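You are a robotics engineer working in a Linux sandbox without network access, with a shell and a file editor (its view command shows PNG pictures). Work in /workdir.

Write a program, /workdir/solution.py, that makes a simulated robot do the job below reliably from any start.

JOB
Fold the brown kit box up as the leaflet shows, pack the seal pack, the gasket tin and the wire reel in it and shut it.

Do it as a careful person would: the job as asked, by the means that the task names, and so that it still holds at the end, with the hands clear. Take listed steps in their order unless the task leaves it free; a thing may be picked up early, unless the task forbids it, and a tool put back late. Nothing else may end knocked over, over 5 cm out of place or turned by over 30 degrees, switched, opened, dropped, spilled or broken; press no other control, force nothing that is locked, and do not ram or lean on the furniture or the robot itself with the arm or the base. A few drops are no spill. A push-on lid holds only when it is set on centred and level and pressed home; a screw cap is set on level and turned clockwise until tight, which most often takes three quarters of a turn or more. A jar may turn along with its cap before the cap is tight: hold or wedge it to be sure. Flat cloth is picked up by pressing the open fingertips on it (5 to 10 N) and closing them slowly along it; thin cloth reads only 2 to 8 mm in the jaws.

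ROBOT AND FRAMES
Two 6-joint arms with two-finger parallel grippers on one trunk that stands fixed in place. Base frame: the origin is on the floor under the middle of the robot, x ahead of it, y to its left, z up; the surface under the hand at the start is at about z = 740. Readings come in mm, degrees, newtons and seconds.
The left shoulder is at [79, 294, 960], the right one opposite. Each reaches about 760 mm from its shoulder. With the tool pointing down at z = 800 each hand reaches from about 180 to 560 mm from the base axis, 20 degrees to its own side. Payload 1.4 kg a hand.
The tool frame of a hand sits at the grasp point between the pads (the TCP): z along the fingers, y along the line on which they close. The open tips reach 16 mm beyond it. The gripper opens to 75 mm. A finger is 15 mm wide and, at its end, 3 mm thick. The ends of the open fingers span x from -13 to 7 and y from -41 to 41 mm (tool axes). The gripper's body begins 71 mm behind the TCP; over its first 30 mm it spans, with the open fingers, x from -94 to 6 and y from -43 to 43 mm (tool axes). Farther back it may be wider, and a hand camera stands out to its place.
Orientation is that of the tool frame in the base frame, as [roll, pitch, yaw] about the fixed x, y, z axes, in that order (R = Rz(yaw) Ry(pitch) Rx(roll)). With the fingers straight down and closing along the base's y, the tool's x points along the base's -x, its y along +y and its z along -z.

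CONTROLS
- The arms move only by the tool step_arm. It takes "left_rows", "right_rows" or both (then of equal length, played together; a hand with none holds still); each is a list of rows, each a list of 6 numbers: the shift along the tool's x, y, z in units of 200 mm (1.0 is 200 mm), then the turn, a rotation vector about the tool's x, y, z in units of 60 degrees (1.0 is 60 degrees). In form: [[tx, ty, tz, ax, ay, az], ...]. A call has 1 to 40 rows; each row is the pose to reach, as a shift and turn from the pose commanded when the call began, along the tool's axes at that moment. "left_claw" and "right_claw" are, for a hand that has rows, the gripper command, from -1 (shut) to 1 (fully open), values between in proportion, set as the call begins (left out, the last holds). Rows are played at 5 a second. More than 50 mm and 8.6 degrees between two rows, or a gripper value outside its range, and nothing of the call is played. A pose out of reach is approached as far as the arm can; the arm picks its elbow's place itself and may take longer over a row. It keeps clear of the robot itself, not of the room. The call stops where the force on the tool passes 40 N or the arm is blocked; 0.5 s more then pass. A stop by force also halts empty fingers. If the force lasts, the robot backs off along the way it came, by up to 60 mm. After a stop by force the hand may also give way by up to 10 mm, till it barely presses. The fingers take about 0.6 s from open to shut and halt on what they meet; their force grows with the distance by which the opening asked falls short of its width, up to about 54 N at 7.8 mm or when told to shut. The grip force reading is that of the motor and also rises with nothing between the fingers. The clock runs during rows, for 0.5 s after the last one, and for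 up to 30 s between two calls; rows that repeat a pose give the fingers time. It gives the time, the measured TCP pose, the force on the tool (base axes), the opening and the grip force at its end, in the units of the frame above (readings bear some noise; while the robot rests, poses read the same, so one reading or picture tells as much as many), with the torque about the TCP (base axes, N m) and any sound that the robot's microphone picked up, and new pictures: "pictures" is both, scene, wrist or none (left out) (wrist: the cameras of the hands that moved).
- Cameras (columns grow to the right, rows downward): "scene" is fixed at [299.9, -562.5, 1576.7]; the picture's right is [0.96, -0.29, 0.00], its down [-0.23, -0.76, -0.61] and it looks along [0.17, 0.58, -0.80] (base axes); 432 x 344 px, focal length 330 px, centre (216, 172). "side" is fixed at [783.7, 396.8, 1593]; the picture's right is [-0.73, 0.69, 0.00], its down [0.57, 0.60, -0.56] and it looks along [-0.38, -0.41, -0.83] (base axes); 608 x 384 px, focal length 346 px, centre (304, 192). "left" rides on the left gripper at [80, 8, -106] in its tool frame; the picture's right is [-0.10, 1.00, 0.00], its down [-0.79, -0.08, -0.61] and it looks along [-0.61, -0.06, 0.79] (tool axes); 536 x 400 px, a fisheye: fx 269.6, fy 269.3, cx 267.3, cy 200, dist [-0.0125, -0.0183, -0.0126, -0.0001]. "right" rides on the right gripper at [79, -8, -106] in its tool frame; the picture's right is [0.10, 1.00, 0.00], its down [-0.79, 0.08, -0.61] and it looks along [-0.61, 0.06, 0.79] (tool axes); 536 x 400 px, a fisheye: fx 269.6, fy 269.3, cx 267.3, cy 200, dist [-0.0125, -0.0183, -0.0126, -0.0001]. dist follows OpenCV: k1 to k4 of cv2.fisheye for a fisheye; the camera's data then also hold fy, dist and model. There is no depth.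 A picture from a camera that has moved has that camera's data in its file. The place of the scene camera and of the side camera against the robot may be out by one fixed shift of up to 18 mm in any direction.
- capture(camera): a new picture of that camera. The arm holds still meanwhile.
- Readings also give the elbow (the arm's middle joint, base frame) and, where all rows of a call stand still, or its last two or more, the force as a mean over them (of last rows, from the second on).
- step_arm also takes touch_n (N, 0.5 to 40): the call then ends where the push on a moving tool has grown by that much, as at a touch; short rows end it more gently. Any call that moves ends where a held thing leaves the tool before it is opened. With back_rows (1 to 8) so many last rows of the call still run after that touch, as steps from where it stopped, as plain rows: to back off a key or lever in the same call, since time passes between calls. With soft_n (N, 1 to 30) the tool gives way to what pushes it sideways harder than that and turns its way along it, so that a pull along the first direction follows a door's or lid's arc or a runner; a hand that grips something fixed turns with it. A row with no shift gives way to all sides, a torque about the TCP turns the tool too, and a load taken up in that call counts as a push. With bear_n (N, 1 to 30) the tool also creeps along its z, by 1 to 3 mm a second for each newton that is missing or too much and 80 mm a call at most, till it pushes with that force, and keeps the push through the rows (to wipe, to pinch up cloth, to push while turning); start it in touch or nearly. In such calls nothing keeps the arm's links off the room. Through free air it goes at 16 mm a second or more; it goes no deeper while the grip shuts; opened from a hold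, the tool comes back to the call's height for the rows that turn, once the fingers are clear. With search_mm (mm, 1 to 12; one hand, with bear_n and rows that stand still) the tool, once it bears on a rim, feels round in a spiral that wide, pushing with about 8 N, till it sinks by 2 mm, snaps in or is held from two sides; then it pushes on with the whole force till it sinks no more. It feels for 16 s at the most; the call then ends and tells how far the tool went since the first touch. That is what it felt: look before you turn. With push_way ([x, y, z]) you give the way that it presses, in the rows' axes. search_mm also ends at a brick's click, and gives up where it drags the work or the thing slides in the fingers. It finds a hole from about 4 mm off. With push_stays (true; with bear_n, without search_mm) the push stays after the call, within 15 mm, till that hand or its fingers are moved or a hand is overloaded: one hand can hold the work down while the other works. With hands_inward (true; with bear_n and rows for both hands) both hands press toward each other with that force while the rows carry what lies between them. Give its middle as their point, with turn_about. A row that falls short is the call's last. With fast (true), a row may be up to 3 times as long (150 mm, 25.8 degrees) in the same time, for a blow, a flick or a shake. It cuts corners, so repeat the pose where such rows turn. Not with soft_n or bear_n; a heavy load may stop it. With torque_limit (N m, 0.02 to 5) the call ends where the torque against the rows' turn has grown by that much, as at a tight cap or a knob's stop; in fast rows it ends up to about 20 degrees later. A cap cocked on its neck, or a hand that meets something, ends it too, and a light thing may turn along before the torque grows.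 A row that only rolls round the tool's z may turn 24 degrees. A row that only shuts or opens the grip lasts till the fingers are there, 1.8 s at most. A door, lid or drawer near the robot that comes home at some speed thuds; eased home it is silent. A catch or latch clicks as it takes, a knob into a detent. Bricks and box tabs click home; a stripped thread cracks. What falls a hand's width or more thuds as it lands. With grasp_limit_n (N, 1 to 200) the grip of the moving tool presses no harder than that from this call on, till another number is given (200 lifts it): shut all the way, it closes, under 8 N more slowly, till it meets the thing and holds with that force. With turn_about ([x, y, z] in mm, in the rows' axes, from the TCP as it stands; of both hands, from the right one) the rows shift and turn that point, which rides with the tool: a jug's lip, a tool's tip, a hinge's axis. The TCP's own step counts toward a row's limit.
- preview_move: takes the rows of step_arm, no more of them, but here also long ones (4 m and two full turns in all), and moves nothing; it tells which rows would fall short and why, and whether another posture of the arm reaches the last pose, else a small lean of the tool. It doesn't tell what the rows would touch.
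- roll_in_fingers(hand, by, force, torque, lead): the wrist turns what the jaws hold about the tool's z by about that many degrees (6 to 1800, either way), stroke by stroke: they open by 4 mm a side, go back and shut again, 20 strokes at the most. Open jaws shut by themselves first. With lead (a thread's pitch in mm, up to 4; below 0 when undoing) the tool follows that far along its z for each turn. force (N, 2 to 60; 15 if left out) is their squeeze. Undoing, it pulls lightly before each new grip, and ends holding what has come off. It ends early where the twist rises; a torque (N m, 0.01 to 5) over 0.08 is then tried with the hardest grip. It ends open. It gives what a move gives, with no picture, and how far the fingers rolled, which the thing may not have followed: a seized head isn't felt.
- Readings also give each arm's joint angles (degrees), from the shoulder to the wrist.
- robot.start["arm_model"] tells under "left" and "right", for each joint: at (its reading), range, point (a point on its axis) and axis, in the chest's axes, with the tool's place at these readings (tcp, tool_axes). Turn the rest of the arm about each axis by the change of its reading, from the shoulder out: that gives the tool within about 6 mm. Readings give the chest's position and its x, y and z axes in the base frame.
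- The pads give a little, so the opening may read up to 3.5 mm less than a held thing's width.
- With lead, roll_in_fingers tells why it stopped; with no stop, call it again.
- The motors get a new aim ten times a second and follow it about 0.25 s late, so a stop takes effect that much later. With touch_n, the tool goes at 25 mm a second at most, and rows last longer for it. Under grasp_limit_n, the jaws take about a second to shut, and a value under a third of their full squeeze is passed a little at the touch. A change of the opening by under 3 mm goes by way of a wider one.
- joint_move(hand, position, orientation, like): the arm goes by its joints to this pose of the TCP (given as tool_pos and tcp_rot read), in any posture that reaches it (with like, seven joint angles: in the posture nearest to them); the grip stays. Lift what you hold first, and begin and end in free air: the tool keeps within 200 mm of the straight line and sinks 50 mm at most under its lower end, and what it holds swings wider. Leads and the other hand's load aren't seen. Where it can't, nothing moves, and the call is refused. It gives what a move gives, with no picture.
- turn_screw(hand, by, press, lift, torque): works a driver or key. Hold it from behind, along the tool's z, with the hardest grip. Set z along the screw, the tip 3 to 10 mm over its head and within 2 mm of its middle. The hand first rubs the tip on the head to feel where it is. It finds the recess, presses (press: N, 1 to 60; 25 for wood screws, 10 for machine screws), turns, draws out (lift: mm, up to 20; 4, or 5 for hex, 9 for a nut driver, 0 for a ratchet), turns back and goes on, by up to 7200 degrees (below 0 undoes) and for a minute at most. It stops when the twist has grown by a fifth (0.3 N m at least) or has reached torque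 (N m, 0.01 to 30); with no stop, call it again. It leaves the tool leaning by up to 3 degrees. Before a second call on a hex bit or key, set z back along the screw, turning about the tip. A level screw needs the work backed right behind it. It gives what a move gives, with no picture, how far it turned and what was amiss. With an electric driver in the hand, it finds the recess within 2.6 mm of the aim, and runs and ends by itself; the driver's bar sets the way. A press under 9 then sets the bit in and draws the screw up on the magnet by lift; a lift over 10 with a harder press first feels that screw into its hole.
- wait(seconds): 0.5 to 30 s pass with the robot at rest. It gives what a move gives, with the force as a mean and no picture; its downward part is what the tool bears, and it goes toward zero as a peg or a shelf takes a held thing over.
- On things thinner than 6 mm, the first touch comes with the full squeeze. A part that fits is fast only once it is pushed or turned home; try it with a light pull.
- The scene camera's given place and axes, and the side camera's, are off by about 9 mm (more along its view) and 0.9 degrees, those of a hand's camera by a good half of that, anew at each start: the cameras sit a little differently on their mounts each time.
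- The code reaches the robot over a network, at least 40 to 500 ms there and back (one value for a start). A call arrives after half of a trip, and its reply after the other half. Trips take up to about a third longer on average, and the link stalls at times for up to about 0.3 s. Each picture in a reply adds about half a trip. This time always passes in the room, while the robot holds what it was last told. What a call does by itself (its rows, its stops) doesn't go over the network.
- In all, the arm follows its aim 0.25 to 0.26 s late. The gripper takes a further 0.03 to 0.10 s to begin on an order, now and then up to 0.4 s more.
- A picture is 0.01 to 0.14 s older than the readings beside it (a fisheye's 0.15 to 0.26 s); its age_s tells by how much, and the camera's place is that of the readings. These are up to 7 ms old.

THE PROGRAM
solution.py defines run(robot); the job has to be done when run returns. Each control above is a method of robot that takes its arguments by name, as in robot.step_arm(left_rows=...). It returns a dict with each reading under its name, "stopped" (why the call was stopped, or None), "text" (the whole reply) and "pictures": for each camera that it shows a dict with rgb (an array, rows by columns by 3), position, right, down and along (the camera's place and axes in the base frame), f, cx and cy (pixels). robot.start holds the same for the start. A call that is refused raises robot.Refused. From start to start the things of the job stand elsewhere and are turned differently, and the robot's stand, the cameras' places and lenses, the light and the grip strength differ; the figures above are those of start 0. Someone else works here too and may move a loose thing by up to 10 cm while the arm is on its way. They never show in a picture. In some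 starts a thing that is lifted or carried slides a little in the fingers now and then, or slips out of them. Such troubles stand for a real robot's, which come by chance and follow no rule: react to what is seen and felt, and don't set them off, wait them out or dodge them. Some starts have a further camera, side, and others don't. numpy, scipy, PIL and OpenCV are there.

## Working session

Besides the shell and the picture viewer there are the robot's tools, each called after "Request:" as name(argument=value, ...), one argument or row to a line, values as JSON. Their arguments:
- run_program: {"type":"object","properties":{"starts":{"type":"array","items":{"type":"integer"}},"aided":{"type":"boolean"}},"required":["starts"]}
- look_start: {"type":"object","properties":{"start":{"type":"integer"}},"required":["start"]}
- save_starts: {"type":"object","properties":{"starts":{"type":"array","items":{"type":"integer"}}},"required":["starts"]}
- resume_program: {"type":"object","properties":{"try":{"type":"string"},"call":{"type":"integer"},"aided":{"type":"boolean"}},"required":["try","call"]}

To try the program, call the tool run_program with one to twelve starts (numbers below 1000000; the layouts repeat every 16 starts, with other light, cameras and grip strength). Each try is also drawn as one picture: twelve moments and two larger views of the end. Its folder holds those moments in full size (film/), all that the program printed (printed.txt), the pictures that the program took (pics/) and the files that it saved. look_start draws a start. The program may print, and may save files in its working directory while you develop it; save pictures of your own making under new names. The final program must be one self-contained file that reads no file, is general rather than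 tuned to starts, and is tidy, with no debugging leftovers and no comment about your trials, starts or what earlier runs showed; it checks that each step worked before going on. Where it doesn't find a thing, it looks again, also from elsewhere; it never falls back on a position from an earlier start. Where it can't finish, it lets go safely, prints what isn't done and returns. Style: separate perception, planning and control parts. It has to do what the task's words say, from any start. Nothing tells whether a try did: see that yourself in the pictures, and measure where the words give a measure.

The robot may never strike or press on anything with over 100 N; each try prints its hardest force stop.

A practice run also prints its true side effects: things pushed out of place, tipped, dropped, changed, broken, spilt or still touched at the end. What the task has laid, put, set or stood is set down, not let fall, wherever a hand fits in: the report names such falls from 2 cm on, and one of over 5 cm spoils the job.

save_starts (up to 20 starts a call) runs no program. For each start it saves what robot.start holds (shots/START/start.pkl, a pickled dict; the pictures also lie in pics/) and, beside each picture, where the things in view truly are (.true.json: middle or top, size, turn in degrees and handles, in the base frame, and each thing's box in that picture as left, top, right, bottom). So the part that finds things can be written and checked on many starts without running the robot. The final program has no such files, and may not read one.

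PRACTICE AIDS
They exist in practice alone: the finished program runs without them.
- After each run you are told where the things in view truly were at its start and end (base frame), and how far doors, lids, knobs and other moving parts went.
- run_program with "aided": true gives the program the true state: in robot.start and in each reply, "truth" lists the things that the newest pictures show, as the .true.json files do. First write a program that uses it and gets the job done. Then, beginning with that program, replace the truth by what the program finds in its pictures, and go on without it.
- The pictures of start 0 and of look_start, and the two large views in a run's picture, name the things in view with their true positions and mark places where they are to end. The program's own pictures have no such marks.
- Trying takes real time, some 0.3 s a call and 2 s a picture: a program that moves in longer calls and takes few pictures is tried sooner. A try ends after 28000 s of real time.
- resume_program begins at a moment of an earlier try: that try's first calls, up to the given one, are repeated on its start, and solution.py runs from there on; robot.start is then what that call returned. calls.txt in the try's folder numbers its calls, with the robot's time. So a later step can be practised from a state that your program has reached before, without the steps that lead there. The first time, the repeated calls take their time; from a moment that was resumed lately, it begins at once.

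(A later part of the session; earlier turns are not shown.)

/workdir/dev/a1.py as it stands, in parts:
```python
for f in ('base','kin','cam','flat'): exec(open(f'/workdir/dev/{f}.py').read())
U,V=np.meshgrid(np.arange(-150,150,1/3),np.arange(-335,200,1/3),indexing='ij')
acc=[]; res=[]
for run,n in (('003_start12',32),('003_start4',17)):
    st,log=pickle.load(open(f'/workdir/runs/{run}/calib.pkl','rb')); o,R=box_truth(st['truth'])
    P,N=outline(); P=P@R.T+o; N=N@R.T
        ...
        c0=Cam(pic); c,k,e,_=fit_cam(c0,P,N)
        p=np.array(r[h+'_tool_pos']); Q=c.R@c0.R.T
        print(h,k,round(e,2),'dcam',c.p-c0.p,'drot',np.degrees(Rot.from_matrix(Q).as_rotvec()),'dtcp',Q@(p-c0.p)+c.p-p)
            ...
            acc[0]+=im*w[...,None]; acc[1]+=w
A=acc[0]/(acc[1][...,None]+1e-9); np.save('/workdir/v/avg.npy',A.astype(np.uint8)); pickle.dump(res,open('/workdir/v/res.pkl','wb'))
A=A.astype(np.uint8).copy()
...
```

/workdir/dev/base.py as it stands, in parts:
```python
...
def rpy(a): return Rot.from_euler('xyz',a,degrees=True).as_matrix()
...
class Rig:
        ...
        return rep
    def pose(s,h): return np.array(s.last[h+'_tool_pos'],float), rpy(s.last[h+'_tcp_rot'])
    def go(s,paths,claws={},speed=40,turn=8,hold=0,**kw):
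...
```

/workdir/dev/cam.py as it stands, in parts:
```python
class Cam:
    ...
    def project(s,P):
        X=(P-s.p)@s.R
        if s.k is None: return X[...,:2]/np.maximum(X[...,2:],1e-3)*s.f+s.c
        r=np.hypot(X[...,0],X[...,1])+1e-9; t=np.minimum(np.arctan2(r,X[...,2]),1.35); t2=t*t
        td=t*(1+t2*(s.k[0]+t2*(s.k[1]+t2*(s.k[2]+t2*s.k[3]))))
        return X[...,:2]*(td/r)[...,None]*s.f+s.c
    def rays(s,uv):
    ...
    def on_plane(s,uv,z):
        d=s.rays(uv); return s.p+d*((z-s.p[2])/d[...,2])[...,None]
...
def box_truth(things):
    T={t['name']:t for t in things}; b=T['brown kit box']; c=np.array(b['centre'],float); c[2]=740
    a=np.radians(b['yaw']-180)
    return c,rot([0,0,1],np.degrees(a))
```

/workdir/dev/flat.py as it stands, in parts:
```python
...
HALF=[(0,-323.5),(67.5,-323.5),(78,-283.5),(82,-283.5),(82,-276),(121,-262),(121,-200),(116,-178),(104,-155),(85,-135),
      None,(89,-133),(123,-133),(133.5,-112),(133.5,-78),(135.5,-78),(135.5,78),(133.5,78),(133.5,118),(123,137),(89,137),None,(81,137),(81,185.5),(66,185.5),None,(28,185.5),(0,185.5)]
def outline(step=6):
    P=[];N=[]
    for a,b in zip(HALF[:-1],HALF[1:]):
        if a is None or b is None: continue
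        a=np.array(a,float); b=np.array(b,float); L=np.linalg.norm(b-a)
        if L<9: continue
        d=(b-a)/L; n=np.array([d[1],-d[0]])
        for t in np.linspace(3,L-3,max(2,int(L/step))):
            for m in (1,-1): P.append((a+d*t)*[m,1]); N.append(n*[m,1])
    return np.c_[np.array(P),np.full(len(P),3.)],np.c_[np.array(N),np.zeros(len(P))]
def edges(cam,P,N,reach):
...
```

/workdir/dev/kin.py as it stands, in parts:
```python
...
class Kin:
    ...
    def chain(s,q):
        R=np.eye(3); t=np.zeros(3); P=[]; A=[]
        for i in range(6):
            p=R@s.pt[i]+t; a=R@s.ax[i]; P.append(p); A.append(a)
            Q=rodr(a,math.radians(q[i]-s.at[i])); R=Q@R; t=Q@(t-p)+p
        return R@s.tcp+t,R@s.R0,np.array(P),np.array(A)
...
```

View /workdir/v/a.png

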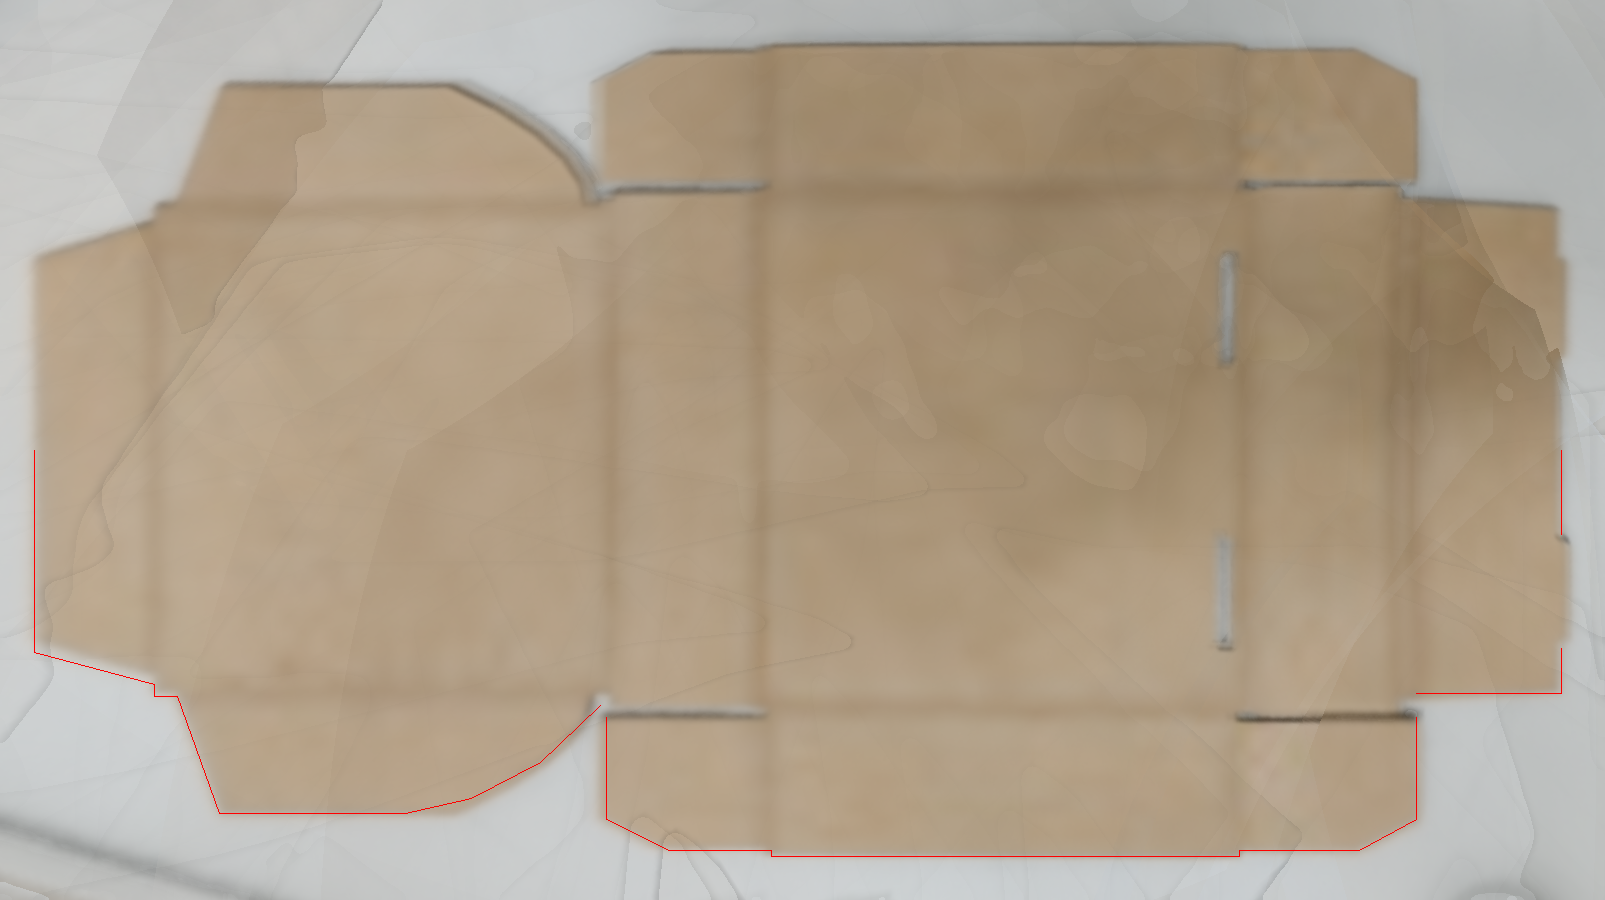

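```bash
cd /workdir && python3 - <<'EOF'
import re
s=open('dev/flat.py').read()
a=s.index('HALF='); b=s.index('def outline')
s=s[:a]+"""HALF=[(0,-323.5),(64,-323.5),(77,-283.5),None,(82,-274.5),(121.5,-260.5),(121.5,-184),(112,-165),(103,-152.5),(94,-144.5),(84,-138.5),
      None,(89,-133),(123,-133),(133.5,-113),(133.5,-78),None,(135.5,-78),(135.5,78),None,(133.5,78),(133.5,117),(123,137),(89,137),None,(83.5,137),(80.5,184.5),(65,184.5),None,(64,187.3),(30,187.3),None,(29,184.5),(0,184.5)]
"""+s[b:]
s=s.replace("P=[];N=[]","P=[];N=[];S=[]").replace("for a,b in zip(HALF[:-1],HALF[1:]):","for k,(a,b) in enumerate(zip(HALF[:-1],HALF[1:])):").replace("N.append(n*[m,1])","N.append(n*[m,1]); S.append((k,t/L))").replace("    return np.c_[np.array(P)","    global SEG; SEG=np.array(S)\n    return np.c_[np.array(P)")
open('dev/flat.py','w').write(s)
EOF
python3 dev/a1.py >/dev/null; cat > dev/a2.py <<'EOF'
for f in ('base','kin','cam','flat'): exec(open(f'/workdir/dev/{f}.py').read())
np.set_printoptions(precision=2)
res=pickle.load(open('/workdir/v/res.pkl','rb'))
allr=[]
for run,h in (('003_start12','left'),('003_start12','right'),('003_start4','left')):
    st,_=pickle.load(open(f'/workdir/runs/{run}/calib.pkl','rb')); o,R=box_truth(st['truth']); K=Kin(st,h)
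    P,N=outline(); P=P@R.T+o; N=N@R.T; D=[]
    for x in res:
        if x[0]!=run or x[1]!=h or x[6]<60: continue
        _,_,r,pic,cp,cR,k,e=x; c=Cam(pic,cp,cR); ed,n,ok=edges(c,P,N,3)
        p=np.array(r[h+'_tool_pos']); Rt=rpy(r[h+'_tcp_rot']); q=np.array(r[h+'_joint angles'])[K.ix]
        pf,Rf,PP,A=K.chain(q); c0=Cam(pic)
        m4=p+Rt@[-44,0,-110]; 
        tq=np.array([ (np.cross(m4-PP[i],[0,0,-10.])@A[i] + (np.cross((PP[2]+PP[3])/2-PP[i],[0,0,-12.])@A[i] if i<=2 else 0)+(np.cross(PP[3]-PP[i],[0,0,-6.])@A[i] if i<=2 else 0)+ (np.cross(PP[2]-PP[i],[0,0,-10.])@A[i] if i<=1 else 0))/1000 for i in range(6)])
        D.append(dict(c0=c0,c=c,ed=ed[ok],n=n[ok],ok=ok,P=P[ok],p=p,R=Rt,q=q,pf=pf,Rf=Rf,tq=tq))
    print(run,h,'fk vs read',np.abs([d['pf']-d['p'] for d in D]).max(0), 'mount',np.std([d['R'].T@(d['c0'].p-d['p']) for d in D],0))
    def camof(x,d):
        p2,R2,_,_=K.chain(d['q']+x[:6]+x[12:18]*d['tq']); Q=R2@d['Rf'].T; c0=d['c0']
        Rt=Q@d['R']; p=Q@(c0.p-d['pf'])+p2+Rt@x[6:9]; RR=Rot.from_rotvec(Rt@np.radians(x[9:12])).as_matrix()@Q@c0.R
        B=Rot.from_rotvec(np.radians(x[21:24])).as_matrix()
        return Cam(c0.pic,B@(p-o)+o+x[18:21],B@RR)
    for name,sg in (('offsets',[3]*6+[3]*3+[.5]*3+[1e-4]*6+[.5,.5,.3,1e-4,1e-4,.3]),('+sag',[3]*6+[3]*3+[.5]*3+[1]*6+[.5,.5,.3,1e-4,1e-4,.3]),('+base',[3]*6+[3]*3+[.5]*3+[1]*6+[10,10,10,1,1,1])):
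        sg=np.array(sg)
        f=lambda y: np.concatenate([((camof(y*sg,d).project(d['P'])-d['ed'])*d['n']).sum(1) for d in D]+[y])
        r=least_squares(f,np.zeros(24),loss='soft_l1'); x=r.x*sg
        dd=np.array([ (lambda c:(d['c'].R@c.R.T)@(d['p']-d['c0'].p)+d['c'].p-c.p-(d['p']-d['c0'].p))(camof(x,d)) for d in D])
        print('  ',name,'med',np.median(np.abs(r.fun[:-24])).round(2),'tcp sd',dd.std(0),'\n      ',x[:6],x[6:12],x[12:18],x[18:])
    for d in D: allr.append((SEG[d['ok']],((d['c'].on_plane(d['ed'],743)-d['P'])*N[d['ok']]).sum(1)))
S=np.vstack([a for a,b in allr]); E=np.concatenate([b for a,b in allr])
for k in np.unique(S[:,0]):
    m=S[:,0]==k; print(HALF[int(k)],HALF[int(k)+1],m.sum(),np.median(E[m&(S[:,1]<.5)]).round(1),np.median(E[m&(S[:,1]>=.5)]).round(1))
EOF
python3 dev/a2.py
```

```text
003_start12 left fk vs read [0.39 0.64 0.47] mount [0.38 0.28 0.18]
   offsets med 0.57 tcp sd [1.   1.24 1.04] 
       [ 1.04  0.91  0.07  0.93  2.95 -0.64] [-4.88  3.04  6.27 -0.59  0.09 -0.07] [-0.  0.  0.  0. -0.  0.] [ 7.82 -2.35  3.88  0.   -0.    0.82]
   +sag med 0.59 tcp sd [0.97 1.22 1.07] 
       [ 1.08 -0.55  0.52  1.29  2.92 -0.82] [-5.32  2.53  6.48 -0.65  0.16 -0.2 ] [ 0.    0.07 -0.05  0.46 -0.06  0.07] [ 8.75 -2.39  0.05  0.   -0.    0.9 ]
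   +base med 0.42 tcp sd [1.04 1.39 0.79] 
       [ 0.3  -2.6   1.64  1.59  2.57 -0.63] [-6.13  2.54  7.52 -0.66  0.24 -0.17] [-0.    0.14 -0.13  0.7   0.48  0.02] [ 7.59 -8.01 -3.83  0.52 -0.41  0.08]
003_start12 right fk vs read [0.47 0.79 0.74] mount [0.48 0.64 0.32]
   offsets med 0.5 tcp sd [1.15 1.87 0.71] 
       [-0.26  0.22  0.71  0.11  0.39 -1.38] [  8.59  -3.16 -11.38  -0.4    0.03  -0.33] [-0.  0.  0.  0. -0. -0.] [ 4.62  0.45  2.57 -0.   -0.    0.75]
   +sag med 0.46 tcp sd [0.95 1.53 0.6 ] 
       [-0.15 -2.05  1.31  0.42  0.36 -1.69] [ 8.2  -2.15 -6.96 -0.27  0.02 -0.1 ] [ 0.    0.09 -0.03  0.99  1.03  0.08] [ 5.69  0.46  0.16 -0.   -0.    0.58]
   +base med 0.41 tcp sd [0.73 1.35 0.78] 
       [ 0.2   0.96  0.65  0.1   0.26 -1.37] [ 7.72 -2.33 -6.42 -0.29  0.06 -0.16] [0.   0.05 0.01 0.98 2.37 0.04] [10.51  0.79 18.06  1.05 -1.49  0.43]
003_start4 left fk vs read [0.56 0.52 0.57] mount [0.3  0.33 0.14]
   offsets med 0.46 tcp sd [1.04 2.11 0.65] 
       [ 0.91  0.41  0.45 -3.99  1.55 -0.83] [ 5.18  5.62 -3.24  0.3  -0.19 -0.09] [ 0.  0.  0. -0. -0.  0.] [-10.45   0.17   5.89   0.    -0.     0.99]
   +sag med 0.47 tcp sd [0.98 2.1  0.77] 
       [ 1.06 -1.53  0.83 -3.43  1.55 -0.9 ] [ 4.27  5.37 -3.49  0.28 -0.06 -0.14] [0.   0.08 0.01 0.39 0.2  0.17] [-8.53  0.17  0.65  0.   -0.    1.11]
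   +base med 0.36 tcp sd [1.02 2.14 0.78] 
       [ 0.37 -1.35  1.26 -3.65  1.24 -0.94] [ 3.48  5.04 -1.5   0.24  0.05 -0.32] [-0.    0.1  -0.04  0.57  1.16  0.21] [-9.34 -3.73  5.96  0.11 -0.74  0.43]
(0, -323.5) (64, -323.5) 430 -0.3 -0.2
(64, -323.5) (77, -283.5) 301 -0.0 -0.4
(82, -274.5) (121.5, -260.5) 325 1.1 0.4
(121.5, -260.5) (121.5, -184) 731 0.1 0.4
(121.5, -184) (112, -165) 203 0.5 0.6
(112, -165) (103, -152.5) 133 0.6 0.8
(103, -152.5) (94, -144.5) 128 1.0 1.3
(94, -144.5) (84, -138.5) 111 1.1 0.4
(89, -133) (123, -133) 299 2.6 2.5
(123, -133) (133.5, -113) 200 1.2 0.7
(133.5, -113) (133.5, -78) 354 -0.6 -0.4
(135.5, -78) (135.5, 78) 1969 -0.3 -0.0
(133.5, 78) (133.5, 117) 376 0.1 0.2
(133.5, 117) (123, 137) 162 0.3 0.6
(123, 137) (89, 137) 290 0.3 0.3
(83.5, 137) (80.5, 184.5) 385 0.3 0.4
(80.5, 184.5) (65, 184.5) 98 -0.4 -0.2
(64, 187.3) (30, 187.3) 237 -0.2 -0.1
(29, 184.5) (0, 184.5) 186 -0.2 -0.2
```

```bash
cd /workdir && sed -i 's/(82,-274.5),(121.5,-260.5),(121.5,-184),(112,-165),(103,-152.5),(94,-144.5),(84,-138.5)/(82,-275.8),(121.7,-260.7),(121.7,-183.5),(112.5,-164.7),(103.5,-151.9),(94.7,-143.6),(84,-138.2)/; s/(89,-133),(123,-133),(133.5,-113),(133.5,-78)/(89,-135.5),(123,-135.5),(133.3,-114),(133.3,-78)/; s/(133.5,117),(123,137),(89,137)/(133.5,117.5),(123,137.3),(89,137.3)/' dev/flat.py && cat > dev/a3.py <<'EOF'
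for f in ('base','kin','cam','flat'): exec(open(f'/workdir/dev/{f}.py').read())
np.set_printoptions(precision=2)
def tip(lum,c):
    x0,y0=int(c[0])-30,int(c[1])-28; w=cv2.resize(lum[y0:y0+70,x0:x0+60],None,fx=4,fy=4,interpolation=cv2.INTER_CUBIC)
    dark=np.percentile(w[-40:],10); n,lab=cv2.connectedComponents((w<dark+40).astype(np.uint8))
    k=np.bincount(lab[-1][lab[-1]>0]).argmax(); ys,xs=np.nonzero(lab==k); top=ys.min()
    if top<8: return None
    bg=np.median(w[max(0,top-24):top-6,xs[ys==top][0]-10:xs[ys==top][0]+10])
    n,lab=cv2.connectedComponents((w[top-6:top+30]<(dark+bg)/2).astype(np.uint8)); k=lab[-1,int(xs[ys==top+29].mean())]
    ys,xs=np.nonzero(lab==k); t=ys.min()
    if bg<110 or np.ptp(xs)>90: return None
    return np.array([x0+(xs[ys<t+8].mean()+.5)/4-.5,y0+(top-6+t)/4-.5])
NOM={'left':[(187,180),(330,168)],'right':[(200,166),(343,178)]}
crops=[]
for h in NOM:
    A=[];M=[]
    for i in range(16):
        s=pickle.load(open(f'/workdir/shots/{i}/start.pkl','rb')); pic=s['pictures'][h]; lum=pic['rgb'].astype(np.float32).max(-1)
        t=[tip(lum,c) for c in NOM[h]]
        c=Cam(pic); p=np.array(s[h+'_tool_pos']); R=rpy(s[h+'_tcp_rot']); M.append(np.r_[R.T@(c.p-p),np.degrees(Rot.from_matrix(R.T@c.R).as_rotvec()),pic['f'],pic['cx'],pic['cy']])
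        if any(x is None for x in t): continue
        if i<6:
            for x in t:
                cr=cv2.resize(pic['rgb'][int(x[1])-10:int(x[1])+20,int(x[0])-12:int(x[0])+12],None,fx=5,fy=5,interpolation=cv2.INTER_CUBIC); cv2.circle(cr,(int((x[0]%1+12.5)*5),int((x[1]%1+10.5)*5)),2,(255,0,0),-1); crops.append(cr)
        d=c.rays(np.array(t))@R; o=R.T@(c.p-p); X=o+d*((16-o[2])/d[:,2])[:,None]
        A.append(np.r_[t[0],t[1],X[0,:2],X[1,:2]])
    A=np.array(A); print(h,len(A),A.mean(0),A.std(0)); print(np.mean(M,0),np.std(M,0))
n=len(crops)//2; cv2.imwrite('/workdir/v/a.png',np.vstack([np.hstack(crops[:n]),np.hstack(crops[n:2*n])])[...,::-1])
EOF
python3 dev/a3.py; python3 dev/a1.py >/dev/null;  python3 dev/a2.py | head -21
```

```text
left 15 [192.3  177.52 337.79 164.28   4.29 -41.88   4.98  38.6 ] [6.83 6.45 6.95 8.47 3.89 4.46 4.98 3.94]
[  79.48    7.62 -107.37  -28.45  -31.36   91.73  269.6   267.3   200.  ] [0.49 0.56 0.18 0.07 0.07 0.05 0.   0.   0.  ]
right 16 [194.36 162.86 339.04 175.33   6.5  -39.74   6.31  38.77] [7.38 5.21 5.55 4.62 3.11 4.21 3.04 3.75]
[  79.31   -7.86 -105.78  -30.57  -27.74   81.06  269.6   267.3   200.  ] [0.9  1.03 0.19 0.06 0.05 0.05 0.   0.   0.  ]
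003_start12 left fk vs read [0.39 0.64 0.47] mount [0.38 0.28 0.18]
   offsets med 0.53 tcp sd [0.86 1.13 0.97] 
       [ 1.01  0.77  0.18  0.89  2.94 -0.61] [-5.07  3.14  6.49 -0.58  0.11 -0.07] [-0.  0.  0.  0. -0. -0.] [ 7.65 -2.26  3.65  0.   -0.    0.7 ]
   +sag med 0.53 tcp sd [0.8  1.06 1.03] 
       [ 1.09 -0.72  0.64  1.2   2.91 -0.82] [-5.48  2.59  6.6  -0.62  0.18 -0.24] [-0.    0.07 -0.03  0.45  0.01  0.06] [ 9.   -2.39 -0.06  0.   -0.    0.8 ]
   +base med 0.4 tcp sd [0.81 1.21 0.61] 
       [ 0.38 -2.26  1.64  1.51  2.53 -0.6 ] [-6.33  2.52  7.66 -0.64  0.28 -0.22] [ 0.    0.13 -0.12  0.69  0.71  0.01] [ 8.59 -7.9  -1.31  0.37 -0.68  0.04]
003_start12 right fk vs read [0.47 0.79 0.74] mount [0.48 0.64 0.32]
   offsets med 0.43 tcp sd [1.12 1.11 0.54] 
       [-0.28  0.21  0.74  0.1   0.4  -1.34] [  8.59  -3.4  -11.63  -0.43   0.06  -0.36] [ 0.  0.  0.  0. -0. -0.] [ 4.58  0.45  2.71 -0.   -0.    0.79]
   +sag med 0.4 tcp sd [0.93 1.05 0.48] 
       [-0.21 -1.78  1.25  0.38  0.36 -1.6 ] [ 8.25 -2.5  -8.13 -0.31  0.06 -0.16] [ 0.    0.08 -0.03  0.86  0.87  0.04] [ 5.4   0.45  0.22 -0.   -0.    0.69]
   +base med 0.36 tcp sd [0.76 0.89 0.69] 
       [ 0.18  1.16  0.55  0.08  0.28 -1.3 ] [ 7.85 -2.73 -7.63 -0.34  0.1  -0.22] [ 0.    0.03  0.01  0.83  2.08 -0.01] [10.11  0.09 17.11  0.99 -1.37  0.47]
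003_start4 left fk vs read [0.56 0.52 0.57] mount [0.3  0.33 0.14]
   offsets med 0.43 tcp sd [0.86 1.35 0.58] 
       [ 0.91  0.36  0.53 -4.05  1.53 -0.77] [ 5.16  5.7  -3.24  0.29 -0.18 -0.07] [-0.  0.  0. -0.  0. -0.] [-10.29   0.17   6.06   0.    -0.     0.93]
   +sag med 0.44 tcp sd [0.74 1.25 0.64] 
       [ 1.06 -1.36  0.86 -3.51  1.53 -0.85] [ 4.41  5.44 -3.77  0.28 -0.08 -0.14] [0.   0.07 0.   0.31 0.11 0.17] [-8.42  0.17  1.13  0.   -0.    1.06]
   +base med 0.34 tcp sd [0.71 1.25 0.54] 
       [ 0.4  -0.86  1.14 -3.74  1.22 -0.91] [ 3.64  5.09 -1.49  0.25  0.03 -0.32] [ 0.    0.09 -0.04  0.5   1.2   0.23] [-9.26 -3.67  7.81  0.04 -0.83  0.43]
```

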